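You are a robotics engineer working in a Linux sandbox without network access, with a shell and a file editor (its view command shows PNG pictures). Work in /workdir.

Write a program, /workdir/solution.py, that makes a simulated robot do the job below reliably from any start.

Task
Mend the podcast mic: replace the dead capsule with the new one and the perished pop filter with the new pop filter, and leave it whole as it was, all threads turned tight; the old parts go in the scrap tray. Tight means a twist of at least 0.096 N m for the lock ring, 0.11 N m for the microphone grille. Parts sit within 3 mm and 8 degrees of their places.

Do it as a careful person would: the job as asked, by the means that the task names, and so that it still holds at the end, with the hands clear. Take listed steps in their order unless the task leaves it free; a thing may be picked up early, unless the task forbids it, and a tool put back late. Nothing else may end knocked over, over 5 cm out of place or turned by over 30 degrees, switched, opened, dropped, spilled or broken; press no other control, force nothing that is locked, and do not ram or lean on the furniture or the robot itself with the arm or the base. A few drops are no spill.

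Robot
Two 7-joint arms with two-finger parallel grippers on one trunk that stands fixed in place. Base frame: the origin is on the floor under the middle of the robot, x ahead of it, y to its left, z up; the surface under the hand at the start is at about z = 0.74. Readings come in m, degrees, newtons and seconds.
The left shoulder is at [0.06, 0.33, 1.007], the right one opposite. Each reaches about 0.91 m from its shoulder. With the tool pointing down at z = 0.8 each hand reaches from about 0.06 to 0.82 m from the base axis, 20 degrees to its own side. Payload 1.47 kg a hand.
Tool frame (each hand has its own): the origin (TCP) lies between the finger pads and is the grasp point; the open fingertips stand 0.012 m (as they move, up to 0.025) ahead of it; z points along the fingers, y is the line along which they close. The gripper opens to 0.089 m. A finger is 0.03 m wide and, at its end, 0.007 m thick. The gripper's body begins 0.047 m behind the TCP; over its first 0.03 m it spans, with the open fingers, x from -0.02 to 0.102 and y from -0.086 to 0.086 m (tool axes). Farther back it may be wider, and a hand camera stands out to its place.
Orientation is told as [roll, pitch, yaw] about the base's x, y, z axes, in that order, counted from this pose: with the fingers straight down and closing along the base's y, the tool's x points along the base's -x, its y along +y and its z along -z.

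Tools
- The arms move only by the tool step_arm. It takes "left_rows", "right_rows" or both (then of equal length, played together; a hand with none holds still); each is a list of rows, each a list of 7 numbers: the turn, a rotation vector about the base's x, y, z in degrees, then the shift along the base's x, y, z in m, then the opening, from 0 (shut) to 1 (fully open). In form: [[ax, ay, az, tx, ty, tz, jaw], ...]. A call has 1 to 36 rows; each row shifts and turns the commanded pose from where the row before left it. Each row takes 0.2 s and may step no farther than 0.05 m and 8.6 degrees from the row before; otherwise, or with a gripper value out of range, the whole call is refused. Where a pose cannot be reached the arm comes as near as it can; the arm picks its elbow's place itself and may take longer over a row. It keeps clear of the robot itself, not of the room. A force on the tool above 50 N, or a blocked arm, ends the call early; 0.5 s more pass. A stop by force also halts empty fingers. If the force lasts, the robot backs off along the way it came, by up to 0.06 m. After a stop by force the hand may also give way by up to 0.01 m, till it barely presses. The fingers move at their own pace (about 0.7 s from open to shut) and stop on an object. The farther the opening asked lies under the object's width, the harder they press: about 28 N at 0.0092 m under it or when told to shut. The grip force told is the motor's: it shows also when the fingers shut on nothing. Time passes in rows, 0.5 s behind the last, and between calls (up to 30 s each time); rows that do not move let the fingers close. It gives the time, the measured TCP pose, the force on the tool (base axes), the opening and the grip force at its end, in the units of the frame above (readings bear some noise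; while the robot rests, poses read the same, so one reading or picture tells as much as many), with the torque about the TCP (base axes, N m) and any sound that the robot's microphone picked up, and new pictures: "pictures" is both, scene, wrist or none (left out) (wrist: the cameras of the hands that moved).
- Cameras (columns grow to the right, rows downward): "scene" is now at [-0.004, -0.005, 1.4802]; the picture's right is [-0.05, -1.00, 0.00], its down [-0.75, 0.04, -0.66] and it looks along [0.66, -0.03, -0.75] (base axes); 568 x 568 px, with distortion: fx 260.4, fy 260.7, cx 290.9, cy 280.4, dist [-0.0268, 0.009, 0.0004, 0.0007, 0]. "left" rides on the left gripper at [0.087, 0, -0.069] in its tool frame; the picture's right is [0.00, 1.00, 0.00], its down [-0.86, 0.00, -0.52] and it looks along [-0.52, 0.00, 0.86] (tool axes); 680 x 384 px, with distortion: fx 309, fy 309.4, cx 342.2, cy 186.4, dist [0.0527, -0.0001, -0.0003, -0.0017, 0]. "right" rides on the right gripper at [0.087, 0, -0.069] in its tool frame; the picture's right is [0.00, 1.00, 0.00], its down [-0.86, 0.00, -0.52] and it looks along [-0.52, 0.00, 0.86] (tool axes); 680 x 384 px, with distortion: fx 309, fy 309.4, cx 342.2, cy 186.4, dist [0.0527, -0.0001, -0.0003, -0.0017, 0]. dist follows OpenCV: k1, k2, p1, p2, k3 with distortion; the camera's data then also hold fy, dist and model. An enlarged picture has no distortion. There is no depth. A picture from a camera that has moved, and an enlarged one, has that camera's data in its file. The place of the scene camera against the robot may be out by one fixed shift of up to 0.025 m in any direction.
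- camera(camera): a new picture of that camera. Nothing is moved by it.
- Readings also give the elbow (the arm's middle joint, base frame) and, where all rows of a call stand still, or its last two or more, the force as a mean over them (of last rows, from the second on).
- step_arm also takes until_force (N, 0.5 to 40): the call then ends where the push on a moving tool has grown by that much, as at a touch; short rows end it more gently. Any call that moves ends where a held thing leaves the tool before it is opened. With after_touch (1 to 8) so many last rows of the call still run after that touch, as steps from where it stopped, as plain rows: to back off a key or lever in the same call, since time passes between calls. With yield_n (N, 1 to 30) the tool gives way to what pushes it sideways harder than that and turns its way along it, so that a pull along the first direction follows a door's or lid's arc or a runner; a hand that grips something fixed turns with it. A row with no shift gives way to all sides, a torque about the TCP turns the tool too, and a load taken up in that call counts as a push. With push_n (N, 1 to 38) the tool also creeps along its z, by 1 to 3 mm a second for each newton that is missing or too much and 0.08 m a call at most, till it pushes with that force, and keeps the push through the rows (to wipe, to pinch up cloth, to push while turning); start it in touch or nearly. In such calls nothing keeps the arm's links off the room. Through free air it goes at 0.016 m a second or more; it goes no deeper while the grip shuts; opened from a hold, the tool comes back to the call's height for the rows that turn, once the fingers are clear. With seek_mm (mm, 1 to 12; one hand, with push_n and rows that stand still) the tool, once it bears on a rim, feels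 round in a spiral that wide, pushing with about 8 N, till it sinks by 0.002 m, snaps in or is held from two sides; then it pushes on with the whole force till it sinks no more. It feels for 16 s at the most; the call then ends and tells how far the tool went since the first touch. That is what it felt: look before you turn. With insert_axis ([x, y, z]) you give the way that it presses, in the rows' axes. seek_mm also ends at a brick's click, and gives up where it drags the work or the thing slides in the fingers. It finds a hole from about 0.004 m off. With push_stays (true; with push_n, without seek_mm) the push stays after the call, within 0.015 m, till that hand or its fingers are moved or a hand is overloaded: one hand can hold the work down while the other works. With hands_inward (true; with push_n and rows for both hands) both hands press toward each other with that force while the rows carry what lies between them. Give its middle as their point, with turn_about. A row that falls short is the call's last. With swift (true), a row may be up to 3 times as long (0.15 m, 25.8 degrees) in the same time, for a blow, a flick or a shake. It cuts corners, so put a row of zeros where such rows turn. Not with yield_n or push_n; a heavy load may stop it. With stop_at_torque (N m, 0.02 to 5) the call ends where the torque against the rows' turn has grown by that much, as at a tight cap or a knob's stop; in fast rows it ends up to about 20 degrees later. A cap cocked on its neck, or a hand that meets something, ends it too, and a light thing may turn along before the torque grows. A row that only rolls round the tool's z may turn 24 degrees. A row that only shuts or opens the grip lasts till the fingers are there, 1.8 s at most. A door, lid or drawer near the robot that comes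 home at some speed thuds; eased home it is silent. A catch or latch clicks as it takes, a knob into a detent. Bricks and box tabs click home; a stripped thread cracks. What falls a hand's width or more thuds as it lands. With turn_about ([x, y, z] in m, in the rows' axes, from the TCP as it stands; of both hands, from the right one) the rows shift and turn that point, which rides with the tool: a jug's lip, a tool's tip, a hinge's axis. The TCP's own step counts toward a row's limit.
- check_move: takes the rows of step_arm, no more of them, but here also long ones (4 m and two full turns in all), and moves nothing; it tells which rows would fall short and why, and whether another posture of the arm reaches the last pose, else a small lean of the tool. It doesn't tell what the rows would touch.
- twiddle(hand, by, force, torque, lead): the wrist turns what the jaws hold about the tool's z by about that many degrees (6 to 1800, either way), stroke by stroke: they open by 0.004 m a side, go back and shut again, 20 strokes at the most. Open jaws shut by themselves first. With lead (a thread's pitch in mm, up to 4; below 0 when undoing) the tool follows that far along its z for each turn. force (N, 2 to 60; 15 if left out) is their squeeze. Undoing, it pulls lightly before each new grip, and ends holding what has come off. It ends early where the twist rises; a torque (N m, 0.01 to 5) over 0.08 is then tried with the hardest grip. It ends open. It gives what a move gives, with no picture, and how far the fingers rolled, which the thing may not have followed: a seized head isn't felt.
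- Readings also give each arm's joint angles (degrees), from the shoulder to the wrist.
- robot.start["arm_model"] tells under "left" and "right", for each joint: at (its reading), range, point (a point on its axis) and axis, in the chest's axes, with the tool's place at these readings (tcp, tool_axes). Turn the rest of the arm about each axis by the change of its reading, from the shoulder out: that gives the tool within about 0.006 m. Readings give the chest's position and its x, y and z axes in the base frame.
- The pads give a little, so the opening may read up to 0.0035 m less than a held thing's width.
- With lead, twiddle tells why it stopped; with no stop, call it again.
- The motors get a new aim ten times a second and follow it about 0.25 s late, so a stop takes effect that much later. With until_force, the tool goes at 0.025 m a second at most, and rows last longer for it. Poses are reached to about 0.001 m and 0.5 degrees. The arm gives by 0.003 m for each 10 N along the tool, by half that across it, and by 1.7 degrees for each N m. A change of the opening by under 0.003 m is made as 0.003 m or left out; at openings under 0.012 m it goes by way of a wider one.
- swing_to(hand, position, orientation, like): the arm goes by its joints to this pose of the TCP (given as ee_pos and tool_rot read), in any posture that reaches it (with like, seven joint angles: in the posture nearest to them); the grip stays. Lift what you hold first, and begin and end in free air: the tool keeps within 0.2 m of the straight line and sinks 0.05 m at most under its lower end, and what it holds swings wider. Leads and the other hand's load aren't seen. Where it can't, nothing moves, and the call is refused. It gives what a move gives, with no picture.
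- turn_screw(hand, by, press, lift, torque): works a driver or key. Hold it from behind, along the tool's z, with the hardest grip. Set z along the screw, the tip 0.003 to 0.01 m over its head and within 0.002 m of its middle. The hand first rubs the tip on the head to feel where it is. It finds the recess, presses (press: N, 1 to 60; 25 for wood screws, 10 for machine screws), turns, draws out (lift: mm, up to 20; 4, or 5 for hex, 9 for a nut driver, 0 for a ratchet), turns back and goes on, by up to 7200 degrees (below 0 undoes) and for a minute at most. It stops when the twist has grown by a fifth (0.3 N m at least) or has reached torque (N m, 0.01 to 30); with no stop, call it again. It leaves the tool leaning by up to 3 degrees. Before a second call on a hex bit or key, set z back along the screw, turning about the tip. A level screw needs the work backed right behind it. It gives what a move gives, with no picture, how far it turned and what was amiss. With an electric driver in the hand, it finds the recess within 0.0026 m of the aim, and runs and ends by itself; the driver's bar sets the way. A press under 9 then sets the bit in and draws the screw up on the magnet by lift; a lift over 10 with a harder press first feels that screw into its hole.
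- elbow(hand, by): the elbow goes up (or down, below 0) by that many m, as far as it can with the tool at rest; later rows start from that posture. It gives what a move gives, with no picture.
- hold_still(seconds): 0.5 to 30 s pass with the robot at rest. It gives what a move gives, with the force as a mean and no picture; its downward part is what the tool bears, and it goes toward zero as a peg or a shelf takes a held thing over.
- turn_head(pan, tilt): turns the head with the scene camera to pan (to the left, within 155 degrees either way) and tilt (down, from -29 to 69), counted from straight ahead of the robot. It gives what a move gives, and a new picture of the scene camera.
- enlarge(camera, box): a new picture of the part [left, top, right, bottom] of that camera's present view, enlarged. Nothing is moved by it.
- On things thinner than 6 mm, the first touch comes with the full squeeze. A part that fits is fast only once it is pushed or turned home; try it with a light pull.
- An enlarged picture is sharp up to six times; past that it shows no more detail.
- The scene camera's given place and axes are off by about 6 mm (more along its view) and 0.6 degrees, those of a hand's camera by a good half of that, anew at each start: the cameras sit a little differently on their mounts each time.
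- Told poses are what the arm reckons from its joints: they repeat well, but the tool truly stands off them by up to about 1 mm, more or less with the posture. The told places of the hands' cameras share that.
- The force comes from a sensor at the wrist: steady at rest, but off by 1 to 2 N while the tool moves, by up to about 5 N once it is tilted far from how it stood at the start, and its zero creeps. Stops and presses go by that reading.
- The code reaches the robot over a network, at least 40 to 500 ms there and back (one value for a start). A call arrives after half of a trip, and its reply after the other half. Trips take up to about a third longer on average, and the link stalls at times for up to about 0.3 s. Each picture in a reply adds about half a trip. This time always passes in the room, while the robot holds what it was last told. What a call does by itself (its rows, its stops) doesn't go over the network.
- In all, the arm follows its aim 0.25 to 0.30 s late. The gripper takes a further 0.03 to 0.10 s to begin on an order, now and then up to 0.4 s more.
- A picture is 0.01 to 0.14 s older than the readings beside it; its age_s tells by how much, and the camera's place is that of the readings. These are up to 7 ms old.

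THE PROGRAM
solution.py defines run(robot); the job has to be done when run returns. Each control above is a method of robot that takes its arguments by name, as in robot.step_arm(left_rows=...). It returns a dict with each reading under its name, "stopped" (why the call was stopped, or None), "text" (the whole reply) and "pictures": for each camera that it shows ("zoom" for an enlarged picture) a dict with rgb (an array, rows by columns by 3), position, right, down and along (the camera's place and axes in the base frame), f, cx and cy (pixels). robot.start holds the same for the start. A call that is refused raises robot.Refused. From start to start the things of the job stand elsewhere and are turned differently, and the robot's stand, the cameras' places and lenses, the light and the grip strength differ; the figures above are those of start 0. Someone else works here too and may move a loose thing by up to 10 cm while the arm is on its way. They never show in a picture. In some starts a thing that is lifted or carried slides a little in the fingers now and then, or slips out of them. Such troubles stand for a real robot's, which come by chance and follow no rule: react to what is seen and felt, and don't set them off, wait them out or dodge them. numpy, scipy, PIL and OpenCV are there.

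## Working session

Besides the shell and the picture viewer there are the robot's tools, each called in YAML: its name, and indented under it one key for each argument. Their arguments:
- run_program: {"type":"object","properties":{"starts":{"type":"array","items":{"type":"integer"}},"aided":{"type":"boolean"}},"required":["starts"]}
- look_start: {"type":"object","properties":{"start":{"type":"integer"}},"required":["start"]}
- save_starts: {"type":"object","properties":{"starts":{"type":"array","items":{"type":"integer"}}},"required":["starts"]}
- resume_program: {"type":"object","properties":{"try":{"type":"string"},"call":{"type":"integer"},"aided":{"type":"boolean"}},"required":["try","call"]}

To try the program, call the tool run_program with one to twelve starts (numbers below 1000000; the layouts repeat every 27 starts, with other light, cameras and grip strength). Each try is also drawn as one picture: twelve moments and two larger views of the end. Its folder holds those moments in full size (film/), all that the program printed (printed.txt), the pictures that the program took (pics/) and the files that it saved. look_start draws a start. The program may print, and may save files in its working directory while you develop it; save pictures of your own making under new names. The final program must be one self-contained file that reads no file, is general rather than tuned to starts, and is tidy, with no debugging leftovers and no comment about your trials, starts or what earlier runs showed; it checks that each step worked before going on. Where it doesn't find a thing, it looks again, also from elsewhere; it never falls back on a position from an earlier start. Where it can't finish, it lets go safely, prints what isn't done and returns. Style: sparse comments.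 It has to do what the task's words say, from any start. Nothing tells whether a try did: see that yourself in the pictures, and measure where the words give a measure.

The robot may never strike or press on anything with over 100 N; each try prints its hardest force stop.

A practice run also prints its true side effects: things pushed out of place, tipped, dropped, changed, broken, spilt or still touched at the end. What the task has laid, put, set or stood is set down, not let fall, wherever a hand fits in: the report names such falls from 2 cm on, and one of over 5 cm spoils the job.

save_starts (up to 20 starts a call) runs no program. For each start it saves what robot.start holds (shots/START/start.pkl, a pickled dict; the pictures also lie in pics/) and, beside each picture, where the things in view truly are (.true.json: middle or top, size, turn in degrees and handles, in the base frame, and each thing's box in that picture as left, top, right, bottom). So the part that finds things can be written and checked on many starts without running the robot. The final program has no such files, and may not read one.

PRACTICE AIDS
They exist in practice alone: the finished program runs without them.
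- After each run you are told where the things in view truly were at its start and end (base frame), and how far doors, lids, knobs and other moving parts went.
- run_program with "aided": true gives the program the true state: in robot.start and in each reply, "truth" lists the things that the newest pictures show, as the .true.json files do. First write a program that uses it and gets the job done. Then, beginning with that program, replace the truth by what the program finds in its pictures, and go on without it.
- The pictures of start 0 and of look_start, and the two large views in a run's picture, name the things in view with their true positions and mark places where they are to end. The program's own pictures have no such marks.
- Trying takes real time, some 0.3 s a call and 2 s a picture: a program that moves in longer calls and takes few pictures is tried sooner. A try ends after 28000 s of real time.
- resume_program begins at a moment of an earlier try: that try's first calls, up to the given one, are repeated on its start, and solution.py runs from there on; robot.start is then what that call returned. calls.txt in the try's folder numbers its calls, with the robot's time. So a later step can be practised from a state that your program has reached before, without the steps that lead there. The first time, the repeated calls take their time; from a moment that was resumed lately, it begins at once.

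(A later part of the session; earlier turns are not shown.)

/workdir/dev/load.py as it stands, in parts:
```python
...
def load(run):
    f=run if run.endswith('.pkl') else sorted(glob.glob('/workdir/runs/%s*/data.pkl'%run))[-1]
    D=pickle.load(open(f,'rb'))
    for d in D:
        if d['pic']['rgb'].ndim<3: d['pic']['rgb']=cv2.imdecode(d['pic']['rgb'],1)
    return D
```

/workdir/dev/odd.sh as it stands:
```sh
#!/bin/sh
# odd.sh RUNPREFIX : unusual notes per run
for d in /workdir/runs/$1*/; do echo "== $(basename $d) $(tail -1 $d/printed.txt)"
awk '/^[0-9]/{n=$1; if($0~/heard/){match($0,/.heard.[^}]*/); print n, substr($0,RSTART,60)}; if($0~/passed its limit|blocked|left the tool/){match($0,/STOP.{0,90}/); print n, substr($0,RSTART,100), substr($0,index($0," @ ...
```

```bash
cd /workdir/dev; W=260 ./odd.sh 061 | cut -c1-280; grep -n "capsule" ../runs/061_start15/log.txt | grep -v dead | cut -c1-260 | head -30; python3 - <<'EOF'
import json,glob
for s in range(20):
    T={}
    for f in glob.glob('/workdir/shots/%d/pics/*.true.json'%s):
        t=json.load(open(f)); t=t['things'] if isinstance(t,dict) else t
        T.update({x['name']:x for x in t})
    print(s,[(T[n]['centre'],T[n]['tilt']) for n in('new capsule','new pop filter') if n in T], T.get('spares board',{}).get('centre'), T.get('scrap',{}).get('top'))
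EOF
```

```text
== 061_start12 t 743 calls 393 cpu 47
36 STOP stopped in row 3 (right hand): the held thing left the tool; the commanded pose is now the meas  @move<pull_off<take_off<attempt<_attempt<_attempt2
39 # INSPECT foam windshield False held [0.1, 0.0, 30.4] err[-2.7, -0.5, -0.5] tilt1 q0.74 d[3.8, 1.5, 6.2] t8.3 | col[0.34, -0.78, -0.68, 0.04] n116 True
== 061_start13 t 697 calls 398 cpu 50
36 STOP stopped in row 4 (right hand): the held thing left the tool; the commanded pose is now the meas  @move<pull_off<take_off<attempt<_attempt<_attempt2
== 061_start14 t 718 calls 389 cpu 57
43 STOP stopped in row 17 (left hand): the held thing left the tool; the commanded pose is now the meas  @move<lower<set_down<park<g<take_off
== 061_start15 t 554 calls 261 cpu 82
43 STOP stopped in row 17 (left hand): the held thing left the tool; the commanded pose is now the meas  @move<lower<set_down<park<g<take_off
187 # SIGHT new capsule False upright 0 [0.793, -0.174, 0.7588] err[-3.0, -3.0, -0.1] tilt0 q0.85 d[3.5, 2.4, 0.0] t0.0
189 # SIGHT new capsule False upright 0 [0.792, -0.171, 0.7588] err[-4.0, 0.0, -0.1] tilt0 q0.86 d[4.3, -0.6, 0.0] t0.0 | col[0.22, -0.26, -0.54, 0.04] n118 True
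200 # SIGHT new capsule False upright 0 [0.7937, -0.1718, 0.7648] err[-2.3, -0.8, 5.9] tilt0 q0.57 d[-2.6, 0.9, 0.0] t0.0 | REC upright q0.57 e2.7
202 # SIGHT new capsule False upright 0 [0.792, -0.171, 0.7588] err[-4.0, 0.0, -0.1] tilt0 q0.83 d[3.5, -0.5, 0.0] t0.0 | col[0.22, -0.26, -0.51, 0.04] n118 True
203 # SIGHT new capsule False upright 0 [0.732, -0.267, 0.7588] err[-64.0, -96.0, -0.1] tilt0 q0.09 d[-4.8, -11.3, 0.0] t0.0 | REC flipped q0.07 e-1.2
219 # SIGHT new capsule False upright 0 [0.7918, -0.1711, 0.7648] err[-4.2, -0.1, 5.9] tilt0 q0.57 d[-4.6, 0.5, 0.0] t0.0
223 # SIGHT new capsule False upright 0 [0.7918, -0.1711, 0.7648] err[-4.2, -0.1, 5.9] tilt0 q0.59 d[-0.4, 0.3, 0.0] t0.0 | REC upright q0.56 e2.9
225 # SIGHT new capsule False upright 0 [0.792, -0.171, 0.7588] err[-4.0, 0.0, -0.1] tilt0 q0.84 d[3.6, -0.3, 0.0] t0.0 | col[0.19, -0.25, -0.57, 0.04] n118 True
239 # SIGHT new capsule False upright 0 [0.7927, -0.1714, 0.7648] err[-3.3, -0.4, 5.9] tilt0 q0.59 d[-0.4, 0.3, 0.0] t0.0 | REC upright q0.58 e4.1 | col[0.22, -0.26, -0.62, 0.04] n118 True
241 # SIGHT new capsule False upright 0 [0.792, -0.171, 0.7588] err[-4.0, 0.0, -0.1] tilt0 q0.86 d[4.5, -0.8, 0.0] t0.0 | col[0.23, -0.26, -0.61, 0.04] n118 True
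257 # SIGHT new capsule False upright 0 [0.7922, -0.1711, 0.7648] err[-3.8, -0.1, 5.9] tilt0 q0.56 d[-5.0, 0.6, 0.0] t0.0
15:# SIGHT new capsule True upright 0 [0.793, -0.174, 0.7588] err[-3.0, -3.0, -0.1] tilt0 q0.46 d[-4.8, -5.2, 0.0] t0.0 | q0.37 d[12.1, -2.3, 0.0] t0.0 | q0.67 d[27.8, 41.3, 0.0] t0.0 | q0.81 d[4.0, 9.0, 0.0] t0.0 | col[0.23, -0.33, -0.59, 0.05] n74 True
226:# ==== STEP put_on new capsule t 362.2 call 182
233:# SIGHT new capsule False upright 0 [0.793, -0.174, 0.7588] err[-3.0, -3.0, -0.1] tilt0 q0.85 d[3.5, 2.4, 0.0] t0.0
236:# SIGHT new capsule False upright 0 [0.792, -0.171, 0.7588] err[-4.0, 0.0, -0.1] tilt0 q0.86 d[4.3, -0.6, 0.0] t0.0 | col[0.22, -0.26, -0.54, 0.04] n118 True
241:# SIGHT new capsule True upright 0 [0.7937, -0.1718, 0.7648] err[-2.3, -0.8, 5.9] tilt0 q0.84 d[7.8, -0.5, 0.0] t0.0 | col[0.27, -0.41, -0.56, 0.04] n114 True
249:# SIGHT new capsule False upright 0 [0.7937, -0.1718, 0.7648] err[-2.3, -0.8, 5.9] tilt0 q0.57 d[-2.6, 0.9, 0.0] t0.0 | REC upright q0.57 e2.7
252:# SIGHT new capsule False upright 0 [0.792, -0.171, 0.7588] err[-4.0, 0.0, -0.1] tilt0 q0.83 d[3.5, -0.5, 0.0] t0.0 | col[0.22, -0.26, -0.51, 0.04] n118 True
254:# SIGHT new capsule False upright 0 [0.732, -0.267, 0.7588] err[-64.0, -96.0, -0.1] tilt0 q0.09 d[-4.8, -11.3, 0.0] t0.0 | REC flipped q0.07 e-1.2
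259:# SIGHT new capsule True upright 0 [0.7928, -0.1718, 0.7648] err[-3.2, -0.8, 5.9] tilt0 q0.83 d[7.2, -0.6, 0.0] t0.0 | col[0.27, -0.36, -0.57, 0.04] n114 True
263:# SIGHT new capsule True upright 0 [0.7921, -0.1718, 0.7648] err[-3.9, -0.8, 5.9] tilt0 q0.67 d[-0.7, 0.0, 0.0] t0.0
271:# SIGHT new capsule True upright 0 [0.7918, -0.1711, 0.7648] err[-4.2, -0.1, 5.9] tilt0 q0.62 d[-0.3, 0.7, 0.0] t0.0
274:# SIGHT new capsule False upright 0 [0.7918, -0.1711, 0.7648] err[-4.2, -0.1, 5.9] tilt0 q0.57 d[-4.6, 0.5, 0.0] t0.0
279:# SIGHT new capsule False upright 0 [0.7918, -0.1711, 0.7648] err[-4.2, -0.1, 5.9] tilt0 q0.59 d[-0.4, 0.3, 0.0] t0.0 | REC upright q0.56 e2.9
282:# SIGHT new capsule False upright 0 [0.792, -0.171, 0.7588] err[-4.0, 0.0, -0.1] tilt0 q0.84 d[3.6, -0.3, 0.0] t0.0 | col[0.19, -0.25, -0.57, 0.04] n118 True
287:# SIGHT new capsule True upright 0 [0.7934, -0.1715, 0.7648] err[-2.6, -0.5, 5.9] tilt0 q0.83 d[7.9, -0.3, 0.0] t0.0 | col[0.27, -0.4, -0.49, 0.04] n114 True
291:# SIGHT new capsule True upright 0 [0.7927, -0.1714, 0.7648] err[-3.3, -0.4, 5.9] tilt0 q0.67 d[-0.7, 0.1, 0.0] t0.0
299:# SIGHT new capsule False upright 0 [0.7927, -0.1714, 0.7648] err[-3.3, -0.4, 5.9] tilt0 q0.59 d[-0.4, 0.3, 0.0] t0.0 | REC upright q0.58 e4.1 | col[0.22, -0.26, -0.62, 0.04] n118 True
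302:# SIGHT new capsule False upright 0 [0.792, -0.171, 0.7588] err[-4.0, 0.0, -0.1] tilt0 q0.86 d[4.5, -0.8, 0.0] t0.0 | col[0.23, -0.26, -0.61, 0.04] n118 True
307:# SIGHT new capsule True upright 0 [0.7946, -0.1716, 0.7648] err[-1.4, -0.6, 5.9] tilt0 q0.85 d[6.1, -0.3, 0.0] t0.0 | col[0.28, -0.35, -0.59, 0.04] n114 True
311:# SIGHT new capsule True upright 0 [0.7926, -0.1717, 0.7648] err[-3.4, -0.7, 5.9] tilt0 q0.67 d[-2.1, -0.1, 0.0] t0.0
319:# SIGHT new capsule True upright 0 [0.7922, -0.1711, 0.7648] err[-3.8, -0.1, 5.9] tilt0 q0.62 d[-0.4, 0.6, 0.0] t0.0
322:# SIGHT new capsule False upright 0 [0.7922, -0.1711, 0.7648] err[-3.8, -0.1, 5.9] tilt0 q0.56 d[-5.0, 0.6, 0.0] t0.0
0 [([0.551, -0.198, 0.765], 0), ([0.596, -0.252, 0.755], 0)] None [0.673, 0.18, 0.744]
1 [([0.586, -0.088, 0.765], 0), ([0.535, -0.211, 0.755], 0)] [0.559, -0.231, 0.745] [0.531, 0.336, 0.744]
2 [([0.646, -0.104, 0.765], 0), ([0.726, -0.131, 0.755], 0)] None [0.637, 0.364, 0.744]
3 [([0.493, -0.273, 0.765], 0), ([0.557, -0.251, 0.755], 0)] [0.561, -0.276, 0.745] [0.478, 0.249, 0.744]
4 [([0.57, -0.252, 0.765], 0), ([0.658, -0.184, 0.755], 0)] [0.597, -0.279, 0.745] [0.613, 0.298, 0.744]
5 [([0.498, -0.336, 0.765], 0), ([0.562, -0.25, 0.755], 0)] [0.545, -0.311, 0.745] [0.521, 0.276, 0.744]
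6 [([0.755, -0.024, 0.759], 0), ([0.77, -0.167, 0.755], 0)] [0.732, -0.195, 0.745] [0.666, 0.359, 0.744]
7 [([0.541, -0.384, 0.765], 0), ([0.63, -0.312, 0.755], 0)] [0.612, -0.35, 0.745] [0.563, 0.213, 0.744]
8 [([0.708, -0.337, 0.765], 0), ([0.643, -0.436, 0.755], 0)] None [0.697, 0.13, 0.744]
9 [([0.698, -0.253, 0.765], 0), ([0.656, -0.349, 0.755], 0)] [0.648, -0.383, 0.745] [0.655, 0.189, 0.744]
10 [([0.723, -0.149, 0.765], 0), ([0.62, -0.315, 0.755], 0)] [0.666, -0.272, 0.745] [0.638, 0.321, 0.744]
11 [([0.608, -0.216, 0.765], 0), ([0.549, -0.224, 0.755], 0)] None [0.642, 0.258, 0.744]
12 [([0.582, -0.273, 0.765], 0), ([0.612, -0.206, 0.755], 0)] [0.577, -0.301, 0.745] [0.557, 0.282, 0.744]
13 [([0.732, -0.259, 0.765], 0), ([0.628, -0.243, 0.755], 0)] None [0.67, 0.227, 0.744]
14 [([0.624, -0.26, 0.765], 0), ([0.549, -0.44, 0.755], 0)] [0.582, -0.381, 0.745] [0.642, 0.219, 0.744]
15 [([0.796, -0.171, 0.759], 0), ([0.743, -0.204, 0.755], 0)] None [0.744, 0.24, 0.744]
16 [([0.527, -0.282, 0.765], 0), ([0.481, -0.398, 0.755], 0)] [0.531, -0.386, 0.745] [0.542, 0.228, 0.744]
17 [([0.589, -0.396, 0.765], 0), ([0.592, -0.305, 0.755], 0)] [0.646, -0.376, 0.745] [0.718, 0.164, 0.744]
18 [([0.616, -0.231, 0.759], 0), ([0.625, -0.373, 0.755], 0)] [0.611, -0.403, 0.745] [0.532, 0.153, 0.744]
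19 [([0.609, -0.253, 0.765], 0), ([0.554, -0.353, 0.755], 0)] None [0.544, 0.274, 0.744]
```

View /workdir/runs/061_start15/film.png

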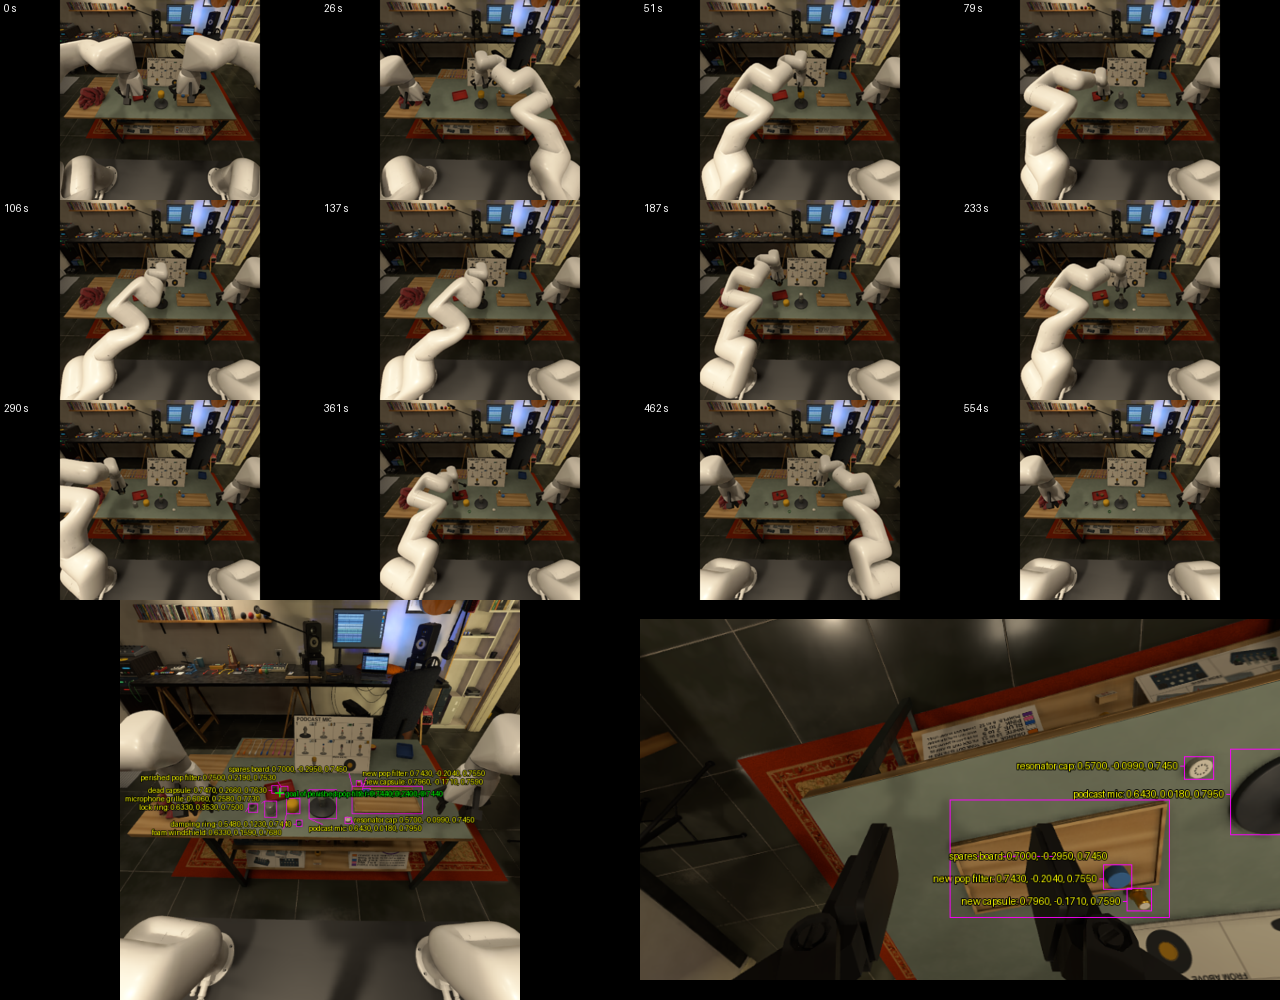

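```bash
cd /workdir/dev; wc -l *.py; cat p4_job.py
```

```text
   59 debug.py
   59 debug2.py
   13 dsheet.py
    6 ed.py
   22 exp_thread.py
   14 last.py
   60 lib.py
    7 load.py
   48 off.py
   74 p1_base.py
  394 p2_vision.py
  201 p3_hand.py
  625 p4_job.py
  167 proto.py
   23 res.py
   60 shapes.py
   16 sheet.py
 1848 total

TIPPING_LEANS = {"upright": (0.0, 10.0, 20.0), "lying": (AHEAD,), "flipped": (BACK,)}


class Job:
    def __init__(self, robot):
        self.left, self.right = self.hands = [Hand(robot, side) for side in SHOULDER]
        self.parts = parts()
        (self.foam, self.grille, self.old_filter, self.cap, self.lock, self.damper,
         self.old_capsule, self.new_capsule, self.new_filter) = self.parts
        self.stack = list(self.parts[6::-1])
        self.mic = self.tray = self.worker = None
        self.free = np.zeros(GRID.shape[:2], bool)

    # What stands where

    def on_mic(self, part):
        return Body(part.shape, at(self.mic, part.seat))

    def mic_bodies(self, but=None):
        frame = [Body(shape, at(self.mic, z)) for shape, z in ((STAND, TABLE), (NECK, TABLE), (HEAD, 0.826))]
        return frame + [self.on_mic(part) for part in self.stack if part is not but]

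    def bodies(self, but=None):
        return self.mic_bodies(but) + [part.body for part in self.parts if part.body and part is not but]

    def in_view(self, hand, but=None):
        return self.bodies(but) + ([hand.carried] if hand.load not in (None, but) else [])

    def note_table(self, hand, view):
        """Bring the map of the bare mat and the tray's place up to date."""
        hiding = self.in_view(hand)
        colours = view.sample(grid_at(TABLE), hiding) - hand.mat
        self.free = np.where(np.isnan(colours[..., 0]) | is_shade(colours), self.free, is_mat(colours))
        self.tray = tray_in(view, hand.mat, hiding) or self.tray

    def room(self):
        """How far the mat is bare round each place, leaving out what only looks like it elsewhere."""
        room = ndimage.distance_transform_edt(self.free) * GRID_STEP
        patches, _ = ndimage.label(room > 0.01)
        return room * (patches > 0) * np.isin(patches, patches[np.linalg.norm(GRID - self.mic, axis=-1) < 0.11])

    def from_edge(self, xy):
        """How far inside the outline of the mat."""
        sides = ConvexHull(np.vstack([GRID[self.room() > 0], self.mic + 0.06 * LEVEL[:, :2], self.mic])).equations
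        return -(xy @ sides[:, :2].T + sides[:, 2]).max(-1)

    def look_round(self, hand, ahead):
        hand.opening, views = FULL_OPENING, []
        if hand.aim[2] < 0.99:
            hand.go(hand.within_reach(at(hand.aim, 1.0)))
        for y in (0.14, 0.38):
            hand.go([ahead, hand.sign * y, 1.03], yaw=0, lean=0, settle=1)
            views.append(hand.look())
        hand.mat, hand.resting = mat_colour(views), True
        return [(view, hand.mat) for view in views]

    def survey(self):
        """Find the mic by its windshield and stand, then the tray, the bare mat and the new parts."""
        for ahead in (0.40, 0.48, 0.32):
            seen = self.look_round(self.left, ahead) + self.look_round(self.right, ahead)
            stands = [view.locate(Body(STAND, at(xy, TABLE)), LEVEL, 0.06, count=4)
                      for view, mat in seen for score, xy in spots(view, mat, self.foam, 0.875)[:2] if score > 0.25]
            stand, quality = max(stands, key=lambda fit: fit[1], default=(None, 0))
            if quality > 0.25:
                break
        else:
            raise Trouble("the mic is not in view")
        self.mic = stand.foot[:2]
        hiding = self.mic_bodies() + [self.on_mic(self.foam).shifted(0.015 * heading(a)) for a in range(0, 360, 90)]
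        trays = [tray_in(view, mat, hiding) for view, mat in seen]
        self.tray = min(filter(None, trays), key=lambda tray: tray[0], default=None)
        self.free = np.any([is_mat(view.sample(grid_at(TABLE), hiding) - mat) for view, mat in seen], 0)
        for part in (self.new_capsule, self.new_filter):
            self.spot(self.right, part)

    def calibrate(self, hand):
        """Seen from three sides, the mic gives its own place and how the camera sits on the hand."""
        views, hand.correction = [], np.zeros(5)
        for turn in (0, 90, 180):
            self.travel(hand, hand.within_reach(at(self.mic, 0.955)), hand.yaw_at(self.mic, turn))
            views.append(hand.zoom(at(self.mic, 0.80), 0.1))
        feet = [view.locate(self.on_mic(self.foam), np.eye(3), 0.02, count=2)[0].foot for view in views]
        ways = np.vstack([np.hstack([LEVEL.T, -view.tool]) for view in views])
        rough = np.linalg.lstsq(ways, np.concatenate(feet - UP * self.foam.seat), rcond=None)[0]
        bodies = [Body(STAND, at(rough, TABLE)), Body(FOAM, at(rough, self.foam.seat))]
        hand.correction, (stand, foam) = calibrate(views, bodies, np.r_[rough[2:], 0, 0])
        self.mic = stand.foot[:2]
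        for view in views:
            view.correct(hand.correction)
            found, quality = view.fit(stand, LEVEL, others=self.mic_bodies()[1:])
            if quality < 0.55 or max(norm(self.mic - body.foot[:2]) for body in (found, foam)) > 0.002:
                raise Trouble("the mic is not where it was seen")

    def get_ready(self):
        self.survey()
        spare = {hand: hand.spare_reach(at(self.mic, 0.95)) for hand in self.hands}
        self.worker = self.right if spare[self.right] > min(0.04, spare[self.left]) else self.left
        for hand in sorted(self.hands, key=lambda hand: hand is self.worker):
            self.calibrate(hand)

    # Getting about

    def safe_height(self, hand):
        return max(body.foot[2] + body.shape.height for body in self.mic_bodies()) + 0.012 + hand.hang

    def travel(self, hand, goal, yaw, lean=0.0):
        """Go up, over the mic and down to the goal, the other hand being out of the way."""
        for other in self.hands:
            if other is not hand:
                self.rest(other)
        self.fly(hand, goal, yaw, lean)

    def fly(self, hand, goal, yaw, lean=0.0):
        hand.resting = False
        if norm((goal - hand.aim)[:2]) > 0.02 or abs(yaw - hand.yaw) > 10 or lean != hand.lean:
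            z = self.safe_height(hand) + 0.025 * (max(abs(lean), abs(hand.lean)) >= AHEAD)
            if hand.aim[2] < z - 0.003:
                hand.go(hand.within_reach(at(hand.aim, z), hand.yaw, hand.lean))
            if abs(hand.lean) >= AHEAD:
                hand.go(hand.within_reach(hand.aim), lean=0.0)
            if abs(yaw - hand.yaw) > 80 and not hand.lean and norm(goal - hand.aim) > 0.003:
                hand.go(yaw=yaw + np.clip(hand.azimuth(hand.aim) - hand.azimuth(goal), -60, 60))
            hand.raise_elbow()
            if abs(lean) >= AHEAD:
                hand.go(hand.within_reach(hand.within_reach(at(goal, z)), yaw, lean), yaw=yaw, lean=0.0)
            if goal[2] < z - 0.003:
                hand.go(hand.within_reach(at(goal, z), yaw, lean), yaw=yaw, lean=lean)
        if goal[2] < hand.low - 0.003:
            hand.go(hand.within_reach(at(goal, min(hand.low, hand.aim[2])), yaw, lean), yaw=yaw, lean=lean)
            hand.go(goal, settle=1, until_force=6)
        else:
            hand.go(goal, yaw=yaw, lean=lean, settle=1)

    def rest(self, hand):
        if not hand.resting:
            self.fly(hand, np.array([0.40, hand.sign * 0.38, 1.03]), hand.sign * 15)
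            hand.resting = True

    def go_over_mic(self):
        """Bring the working hand over the mic, and see exactly where that stands now."""
        hand = self.worker
        for _ in range(4):
            self.travel(hand, at(self.mic, max(0.925, self.safe_height(hand))), hand.yaw_at(self.mic))
            stand, *others = self.in_view(hand)
            found, quality = hand.zoom(stand.middle, 0.085).locate(stand, LEVEL, 0.006, others, count=1)
            if quality < 0.6:
                found, quality = hand.look().locate(stand, LEVEL, 0.11, count=6)
                self.mic = found.foot[:2] if quality > 0.2 else self.mic
                continue
            shift = found.foot[:2] - self.mic
            self.mic = self.mic + shift * (1 if norm(shift) > 0.0006 else 0.4)
            if norm(shift) < 0.004:
                return
        raise Trouble("the mic is not in view")

    def best_way(self, hand, part, ways):
        """Of these ways, each (TCP, yaw, lean), the easiest that keeps the hand clear of all else; or None."""
        others, points, rated = self.bodies(part), gripper_points(part.wide), []
        for tcp, yaw, lean in ways:
            turn = abs(yaw - hand.azimuth(tcp))
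            wrist_straight = lean == BACK and abs(turn - 180) < 45
            if hand.spare_reach(tcp + 0.05 * UP, yaw, lean) > -0.003 and not wrist_straight:
                there = tcp + points @ tool_axes(yaw, lean).T
                room = min(body.distance(there) for body in others)
                if self.tray:
                    room = min(room, np.maximum(abs(self.inside_tray(there[:, :2])) - 0.006, there[:, 2] - TRAY_RIM).min())
                if room > 0.002:
                    rated.append((min(room, 0.01) - 2e-5 * abs(turn - 25) - 3e-4 * abs(lean), tcp, yaw, lean))
        return max(rated, key=lambda way: way[0])[1:] if rated else None

    def way_in(self, hand, part, body, leans):
        """How the hand best gets at a part that rests there."""
        yaws, ways = [hand.yaw_at(body.middle, turn) for turn in range(-10, 310, 20)], []
        if body.posture == "lying":
            ends = sorted(hand.yaw_at(body.middle, turn) for turn in (-15, 315))
            to_foot = bearing(-body.axis) + np.array([0, 180] if leans == (0.0,) else [0])
            yaws = np.clip(hand.nearest_yaw(to_foot, body.middle, 360), *ends)
        for lean in leans:
            for yaw in yaws:
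                ways.append((part.grip(body, yaw, lean), yaw, lean))
        return self.best_way(hand, part, ways)

    def way_down(self, hand, cost, level):
        """The cheapest cell at which the hand can put its part down, and the way to do that."""
        part, lean = hand.load, hand.setting_lean
        for _ in range(60):
            cell = np.unravel_index(cost.argmin(), cost.shape)
            if np.isinf(cost[cell]):
                break
            ways = []
            for yaw in (hand.yaw_at(GRID[cell], turn) for turn in range(-10, 310, 20)):
                axes = tool_axes(yaw, lean)
                held = Body(part.shape, axes @ hand.held.foot, axes @ hand.held.axis)
                rests = at_rest(part.shape, GRID[cell], level, held.axis)
                if rests.posture == "upright" or self.way_in(hand, part, rests, TIPPING_LEANS[rests.posture]):
                    ways.append((at(GRID[cell] - held.middle[:2], level - held.bottom), yaw, lean))
            way = self.best_way(hand, part, ways)
            if way:
                return cell, way
            cost = np.where(np.linalg.norm(GRID - GRID[cell], axis=-1) < 0.02, np.inf, cost)
        raise Trouble(f"there is no room for the {part.name}")

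    def parking_costs(self, part, hands):
        """How poorly each place on the mat suits a part that these hands are to reach."""
        room, distance = self.room(), np.linalg.norm(GRID - self.mic, axis=-1)
        fits = (room > part.shape.radius + 0.015) & (distance > 0.105)
        spare = {hand: hand.spare_reach(grid_at(0.85)) for hand in self.hands}
        may_be_tall = ~self.free & (GRID[..., 0] > self.mic[0] + 0.09)
        headroom = ndimage.distance_transform_edt(~may_be_tall, (GRID_STEP, 2 * GRID_STEP))
        cost = distance + 6 * np.maximum(0, 0.1 - headroom)
        cost += 2.5 * np.maximum(0, 0.15 - self.from_edge(GRID)) + 2 * np.maximum(0, 0.06 - np.maximum(*spare.values()))
        cost += 6 * np.maximum(0, 0.14 - distance) + 3 * np.maximum(0, part.shape.radius + 0.045 - room)
        for other in self.parts:
            if other.body and other is not part:
                apart = np.linalg.norm(GRID - other.body.middle[:2], axis=-1) - other.shape.radius - part.shape.radius
                fits &= apart > 0.02
                cost += 5 * np.maximum(0, 0.05 - apart)
        for hand in hands:
            fits &= spare[hand] > 0.01
        return np.where(fits, cost, np.inf)

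    def tray_costs(self):
        """How poorly each place suits as one in the tray, beside what is in it already."""
        _, middle, long_side = self.tray
        room = self.inside_tray(GRID)
        cost = np.abs(np.linalg.norm(GRID - middle, axis=-1) - 0.02) + 0.05 * (GRID - middle) @ long_side
        cost += 3 * np.maximum(0, 0.05 - room) + 5 * np.maximum(0, 0.005 - self.left.spare_reach(grid_at(0.84)))
        for other in (self.old_capsule, self.old_filter):
            if other.body:
                cost += 8 * np.maximum(0, 0.048 - np.linalg.norm(GRID - other.body.middle[:2], axis=-1))
        return np.where(room > 0.025, cost, np.inf)

    def inside_tray(self, xy):
        """How far inside the tray's rim."""
        _, middle, long_side = self.tray
        sides = np.array([long_side, [-long_side[1], long_side[0]]])
        return (TRAY_SIZE / 2 - np.abs((xy - middle) @ sides.T)).min(-1)

    # Parts on the table

    def looks_like(self, hand, view, part, body):
        colours = view.colours_of(body, self.in_view(hand, part))
        if len(colours) < 6:
            return False
        meshed = np.percentile(colours[:, 3], 90) > 0.16
        return (meshed or part is not self.grille) and same_hue(np.median(colours, 0), hand.mat, part.colour)

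    def sight(self, hand, part, reach=0.012, known=True, between_fingers=False):
        """Look closely where a part is thought to rest; tells whether it does, and notes exactly how."""
        def fits(body, quality):
            lenient = part is self.grille or body.posture != "upright" and (part.soft or between_fingers)
            return quality > (0.45 if lenient else 0.6)

        view = hand.zoom(part.body.middle, max(part.shape.radius, part.shape.height / 2) + reach + 0.008)
        others = self.in_view(hand, part)
        body, quality = view.locate(part.body, LEVEL, reach, others, tilts=part.body.swivel)
        if not between_fingers and (part.upset or not fits(body, quality)):
            (body, quality), known = view.recognise(part.body, reach, others), False
        radius = 0.005 + np.linalg.norm((body.skin() - body.middle)[:, :2], axis=1).max()
        ring = np.array([at(body.middle, body.bottom) + radius * heading(a) for a in range(0, 360, 15)])
        around = view.sample(ring, [body]) - hand.mat
        level = BOARD if np.sum(around[:, 0] > 0.2) > np.sum(around[:, 0] <= 0.2) else TABLE
        if abs(level - body.bottom) > 0.003:
            ray = body.middle - view.eye
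            body, quality = view.fit(body.shifted(ray * (level - body.bottom) / ray[2]), LEVEL, body.swivel, others)
        known = known or view.evidence(body, others) > 3 and self.looks_like(hand, view, part, body)
< truncated lines 287-305 >
...      part.body = None
        return False

    def find(self, hand, part):
        """Search for a part that is not where it was last seen: from here, then from all over the table."""
        if part.body:
            part.near = part.body.middle[:2]
            if self.spot(hand, part):
                return
        lookouts = [self.mic + offset for offset in ((-0.08, -0.25), (-0.12, 0), (-0.08, 0.25), (0.03, -0.12))]
        for lookout in [part.near] * (part.near is not None) + lookouts:
            hand = self.left if lookout[1] > 0.1 else self.right if lookout[1] < -0.1 else hand
            self.travel(hand, hand.within_reach(at(lookout, 1.0)), hand.yaw_at(lookout))
            if self.spot(hand, part):
                return
        raise Trouble(f"the {part.name} is not in view")

    def close_on(self, hand, part):
        hand.jaws(part.squeeze)
        if hand.gap > part.width + 0.0015:
            hand.jaws(part.squeeze)
        widest = part.width if part.body is None or part.body.posture == "upright" else 2 * part.shape.radius
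        if not part.width - 0.0045 < hand.gap < widest + 0.004:
            raise Trouble(f"the fingers did not get hold of the {part.name}")

    def pick(self, hand, part, leans):
        """Take a part from the table; tells whether the hand could get at it with one of these leans."""
        way = self.way_in(hand, part, part.body, leans)
        if way is None:
            return False
        tcp, yaw, lean = way
        hand.opening, expected = part.wide, part.body
        self.travel(hand, tcp + 0.05 * UP, yaw, lean)
        if not self.sight(hand, part):
            self.find(hand, part)
        if norm(part.body.middle - expected.middle) > 0.012 or part.body.axis @ expected.axis < 0.985:
            return True
        tcp = part.grip(part.body, yaw, lean)
        if norm(part.body.middle - expected.middle) > 0.002:
            hand.go(at(tcp, hand.aim[2]))
        if hand.lower(tcp[2], 5, tcp) and hand.position[2] > tcp[2] + 0.003 or not self.sight(hand, part, 0.004, between_fingers=True):
            raise Trouble(f"the fingers are not round the {part.name}")
        tcp = part.grip(part.body, yaw, lean)
        if norm((tcp - hand.position)[:2]) > 0.0012:
            hand.go(tcp)
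        self.close_on(hand, part)
        across = hand.axes[:, 1]
        stood, part.body = part.body, None
        hand.take(part, stood.shifted(across * ((hand.position - stood.middle) @ across)))
        hand.go(hand.aim + 0.02 * UP, step=0.007)
        return True

    def inspect(self, hand):
        """See that the hand still has its part, and how far that has slid down; tells whether it hangs true."""
        if hand.carried.tilt > 3:
            return False
        part, reach = hand.load, 0.007 + hand.load.shape.height / 6
        expected = hand.carried.shifted(-reach / 2 * UP)
        view = hand.zoom(expected.middle, part.shape.height / 2 + 0.03)
        body, quality = view.locate(expected, [UP], reach, tilts=[hand.axes[:, 1]])
        if part.soft and not (quality > 0.4 and self.looks_like(hand, view, part, body)):
            hand.lose()
        if quality < 0.4:
            return False
        slid = body.middle[2] - hand.carried.middle[2]
        if abs(slid) > 0.0012:
            hand.take(part, hand.carried.shifted(slid * UP))
        return body.tilt < (8 if part.soft else 5)

    def set_down(self, hand, costs, level):
        """Put the part in the hand on the place of least cost, after a look at it."""
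        part, cell, rated = hand.load, None, None
        for _ in range(6):
            cost = costs()
            if cell and cost[cell] < rated + 0.04:
                break
            cell, (tcp, yaw, lean) = self.way_down(hand, cost, level)
            rated, looking = cost[cell], lean * (abs(lean) < AHEAD)
            self.travel(hand, hand.within_reach(at(tcp, self.safe_height(hand)), yaw, looking), yaw, looking)
            self.note_table(hand, hand.look())
        else:
            raise Trouble(f"no place stays free for the {part.name}")
        self.inspect(hand)
        if lean != hand.lean:
            self.fly(hand, at(tcp, hand.low), yaw, lean)
        else:
            hand.go(at(tcp, hand.low))
        z = level + hand.hang
        hand.lower(z - (0.004 if part.soft else 0.008), 3)
        if hand.position[2] > z + 0.012:
            raise Trouble(f"something is in the way of the {part.name}")
        part.body, hand.load = at_rest(part.shape, hand.carried.middle, level, hand.carried.axis), None
        part.upset = bool(lean) or part.body.posture != "upright"
        hand.jaws(part.wide - 0.004)
        hand.go(hand.aim + 0.05 * UP, settle=1)
        if lean:
            self.fly(hand, at(part.body.middle, hand.low), yaw)
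        if not self.sight(hand, part, 0.012 if part.upset else 0.006):
            self.find(hand, part)

    def park(self, hand, takers):
        part = hand.load
        self.set_down(hand, lambda: self.parking_costs(part, [hand, *takers]), TABLE)

    def fetch(self, hand, part):
        """Get a part into this hand; one that is tipped or hard to get at is first stood in a better place."""
        for _ in range(9):
            if hand.load is part:
                return
            if part.body is None:
                self.find(hand, part)
            posture = part.body.posture
            takers = sorted(self.hands, key=lambda taker: -taker.spare_reach(part.body.middle))
            plans = [(taker, leans) for leans in (TIPPING_LEANS[posture], (0.0,)) for taker in takers]
            for taker, leans in [(hand, (0.0,))] * (posture == "upright") + plans:
                if self.pick(taker, part, leans):
                    break
            else:
                break
            if taker.load and (taker is not hand or taker.lean or posture != "upright"):
                self.park(taker, [hand])
        part.body = None
        raise Trouble(f"the {part.name} is out of reach")

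    def scrap(self, part):
        if self.tray is None:
            self.rest(self.left)
            self.note_table(self.left, self.left.look())
        if self.tray is None:
            raise Trouble("the scrap tray is not in view")
        if part.body and self.inside_tray(part.body.middle[:2]) > 0.012:
            return
        self.fetch(self.left, part)
        self.set_down(self.left, self.tray_costs, TRAY_FLOOR)
        if self.inside_tray(part.body.middle[:2]) < 0.012:
            raise Trouble(f"the {part.name} is not in the tray")

    # Work on the mic

    def seen_on_mic(self, part):
        """How far above its seat the part sits on the mic, or None if it is not there."""
        hand, body = self.worker, self.on_mic(part)
        view = hand.zoom(body.middle, max(0.035, 0.7 * part.shape.height))
        others, across = self.in_view(hand, part), hand.axes[:, 1]
        found, quality = view.locate(body.shifted(0.003 * UP), [UP], 0.008, others, also=[across])
        if quality < 0.5 or norm(found.foot[:2] - self.mic) > 0.003 or not self.looks_like(hand, view, part, found):
            return None
        return found.foot[2] - part.seat

    def stroke_ends(self):
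        return sorted(self.worker.yaw_at(self.mic, turn) for turn in (0, 305))

    def regrip(self, part, yaw):
        hand = self.worker
        hand.jaws(part.width + 0.011)
        hand.go(at(self.mic, hand.aim[2]), yaw=yaw)
        self.close_on(hand, part)

    def twist(self, part, degrees, **options):
        hand = self.worker
        return hand.move(at(self.mic, hand.aim[2] + part.pitch * degrees / 360), yaw=hand.yaw + degrees, **options)

    def unscrew(self, part):
        hand, (first, last) = self.worker, self.stroke_ends()
        for stroke in range(7):
            self.regrip(part, first)
            self.twist(part, last - first)
            if stroke >= 3 and not hand.move(hand.aim + 0.006 * UP, step=0.003, until_force=5):
                return
        raise Trouble(f"the {part.name} does not come off its thread")

    def screw(self, part):
        """Run the thread down in strokes, then tighten by feel."""
        hand, (last, first), turned = self.worker, self.stroke_ends(), 0.0
        self.regrip(part, first)
        idle, seated = hand.read("moment")[2], False
        while not seated:
            if turned > 1900:
                raise Trouble(f"the {part.name} does not take its thread")
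            if hand.yaw - last < 10:
                self.regrip(part, first)
            before, fast = hand.yaw, turned < 950
            degrees = min(hand.yaw - last, 960 - turned if fast else 240)
            seated = self.twist(part, -degrees, roll=23.5 if fast else 8, stop_at_torque=0.25 if fast else 0.13)
            turned += before - hand.yaw
        if hand.yaw - last < 35:
            self.regrip(part, hand.yaw + 60)
        for _ in range(12):
            hand.move(yaw=hand.yaw - 3, settle=1)
            if hand.read("moment")[2] - idle > 0.24:
                return turned
        raise Trouble(f"the {part.name} is not tight")

    def loosen_filter(self):
        """It takes a hard squeeze to pull its rim free, but only a light grip leaves the cap inside it behind."""
        hand = self.worker
        idle, seated = hand.read("ft_force")[2], hand.position[2]
        hand.jaws(0.02, settle=3)
        for _ in range(4):
            hand.move(hand.aim + 0.002 * UP, step=0.001, settle=1)
            if hand.position[2] > seated + 0.0015 and idle - hand.read("ft_force")[2] < 3:
                break
        hand.restart()

    def pull_off(self, part):
        hand = self.worker
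        hand.opening = part.wide
        self.go_over_mic()
        if hand.lower(part.seat + part.hold, 6, self.mic):
            raise Trouble(f"something is in the way of the {part.name}")
        if part is self.old_filter:
            self.loosen_filter()
        if part.pitch:
            self.unscrew(part)
        else:
            self.close_on(hand, part)
        gripped = hand.position
        self.stack.remove(part)
        hand.take(part, Body(part.shape, gripped - part.hold * UP))
        guard = {} if part.soft else {"until_force": 8}
        if hand.move(at(self.mic, self.safe_height(hand) - 0.01), step=0.005, **guard):
            hand.move(gripped, step=0.003)
            self.stack.append(part)
            hand.load = None
            raise Trouble(f"the {part.name} is stuck")
        hand.go(at(self.mic, self.safe_height(hand) + 0.005), settle=1)
        self.inspect(hand)

    def take_off(self, part):
        hand, scrap = self.worker, part in (self.old_filter, self.old_capsule)
        if part not in self.stack and part.body is None and not hand.load:
            self.go_over_mic()
            if self.seen_on_mic(part) is None:
                self.find(hand, part)
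            else:
                self.stack.append(part)
        if part in self.stack:
            self.pull_off(part)
        if hand.load and scrap and hand is self.left:
            self.scrap(part)
        elif hand.load:
            self.park(hand, self.hands if scrap else [])

    def insert(self, part):
        """Lower the part in the hand onto its seat, or onto the start of its thread."""
        hand = self.worker
        goal = at(self.mic, part.seat + 2.9 * part.pitch) + hand.position - hand.carried.foot
        hand.go(at(goal, hand.aim[2]))
        for _ in range(4):
            hand.lower(goal[2] - 0.002, 3 if part is self.new_filter else 6, step=0.002)
            caught = hand.position[2]
            if caught - goal[2] < (0.008 if part is self.foam else 0.0015):
                return
            if part.soft:
                continue
            hand.play([hand.row()] * 2, push_n=5, seek_mm=2.5)
            hand.restart()
            if hand.position[2] > caught - 0.0015:
                hand.move(at(goal, caught + 0.0015))
        raise Trouble(f"the {part.name} does not go onto the mic")

    def press_home(self, part):
        hand = self.worker
        hand.jaws(0.0)
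        hand.lower(part.seat + part.shape.height + fingertip(0) - 0.001, 6, self.mic)
        hand.go(at(self.mic, self.safe_height(hand) + 0.01))
        hand.jaws(part.wide, settle=1)

    def put_on(self, part):
        hand = self.worker
        if part in self.stack:
            self.take_off(part)
        self.fetch(hand, part)
        self.go_over_mic()
        if not self.inspect(hand):
            raise Trouble(f"the {part.name} has shifted in the fingers")
        self.insert(part)
        self.stack.append(part)
        hand.load = None
        if part.pitch:
            self.screw(part)
        hand.jaws(part.wide)
        hand.go(at(self.mic, self.safe_height(hand) + 0.01), settle=1)
        high = self.seen_on_mic(part)
        if part is self.foam and high is not None and high > 0.0012:
            self.press_home(part)
            high = self.seen_on_mic(part)
        if high is None or abs(high) > 0.003:
            raise Trouble(f"the {part.name} does not sit right")

    # The whole job

    def recover(self):
        """Get both hands empty and clear after a step that went wrong."""
        for hand in self.hands:
            if hand.resting or self.worker is None:
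                continue
            hand.restart()
            try:
                if hand.load:
                    self.inspect(hand)
                    hand.go(hand.within_reach(at(hand.aim, self.safe_height(hand)), hand.yaw, hand.lean), step=0.01)
                    self.park(hand, self.hands)
            except Trouble as trouble:
                print(f"Trouble: {trouble}")
            if not hand.load:
                hand.jaws(min(FULL_OPENING, hand.gap + 0.012))
                hand.move(hand.within_reach(at(hand.aim, self.safe_height(hand)), hand.yaw, hand.lean), step=0.015)

    def attempt(self, step, *arguments):
        for tries_left in range(5, -1, -1):
            try:
                return step(*arguments)
            except Trouble as trouble:
                print(f"Trouble: {trouble}")
                self.recover()
                if not tries_left:
                    raise

    def steps(self):
        off = self.parts[:7]
        on = self.new_capsule, self.damper, self.lock, self.cap, self.new_filter, self.grille, self.foam
        return ([("find the mic", self.get_ready)]
                + [(f"take off the {part.name}", self.take_off, part) for part in off]
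                + [(f"scrap the {part.name}", self.scrap, part) for part in (self.old_capsule, self.old_filter)]
                + [(f"fit the {part.name}", self.put_on, part) for part in on])


def run(robot):
    job = Job(robot)
    steps = job.steps()
    try:
        while steps:
            job.attempt(*steps[0][1:])
            steps.pop(0)
        print("The mic is mended.")
    except Trouble:
        print("Not done: " + "; ".join(step[0] for step in steps))
    for hand in job.hands:
        job.rest(hand)
```

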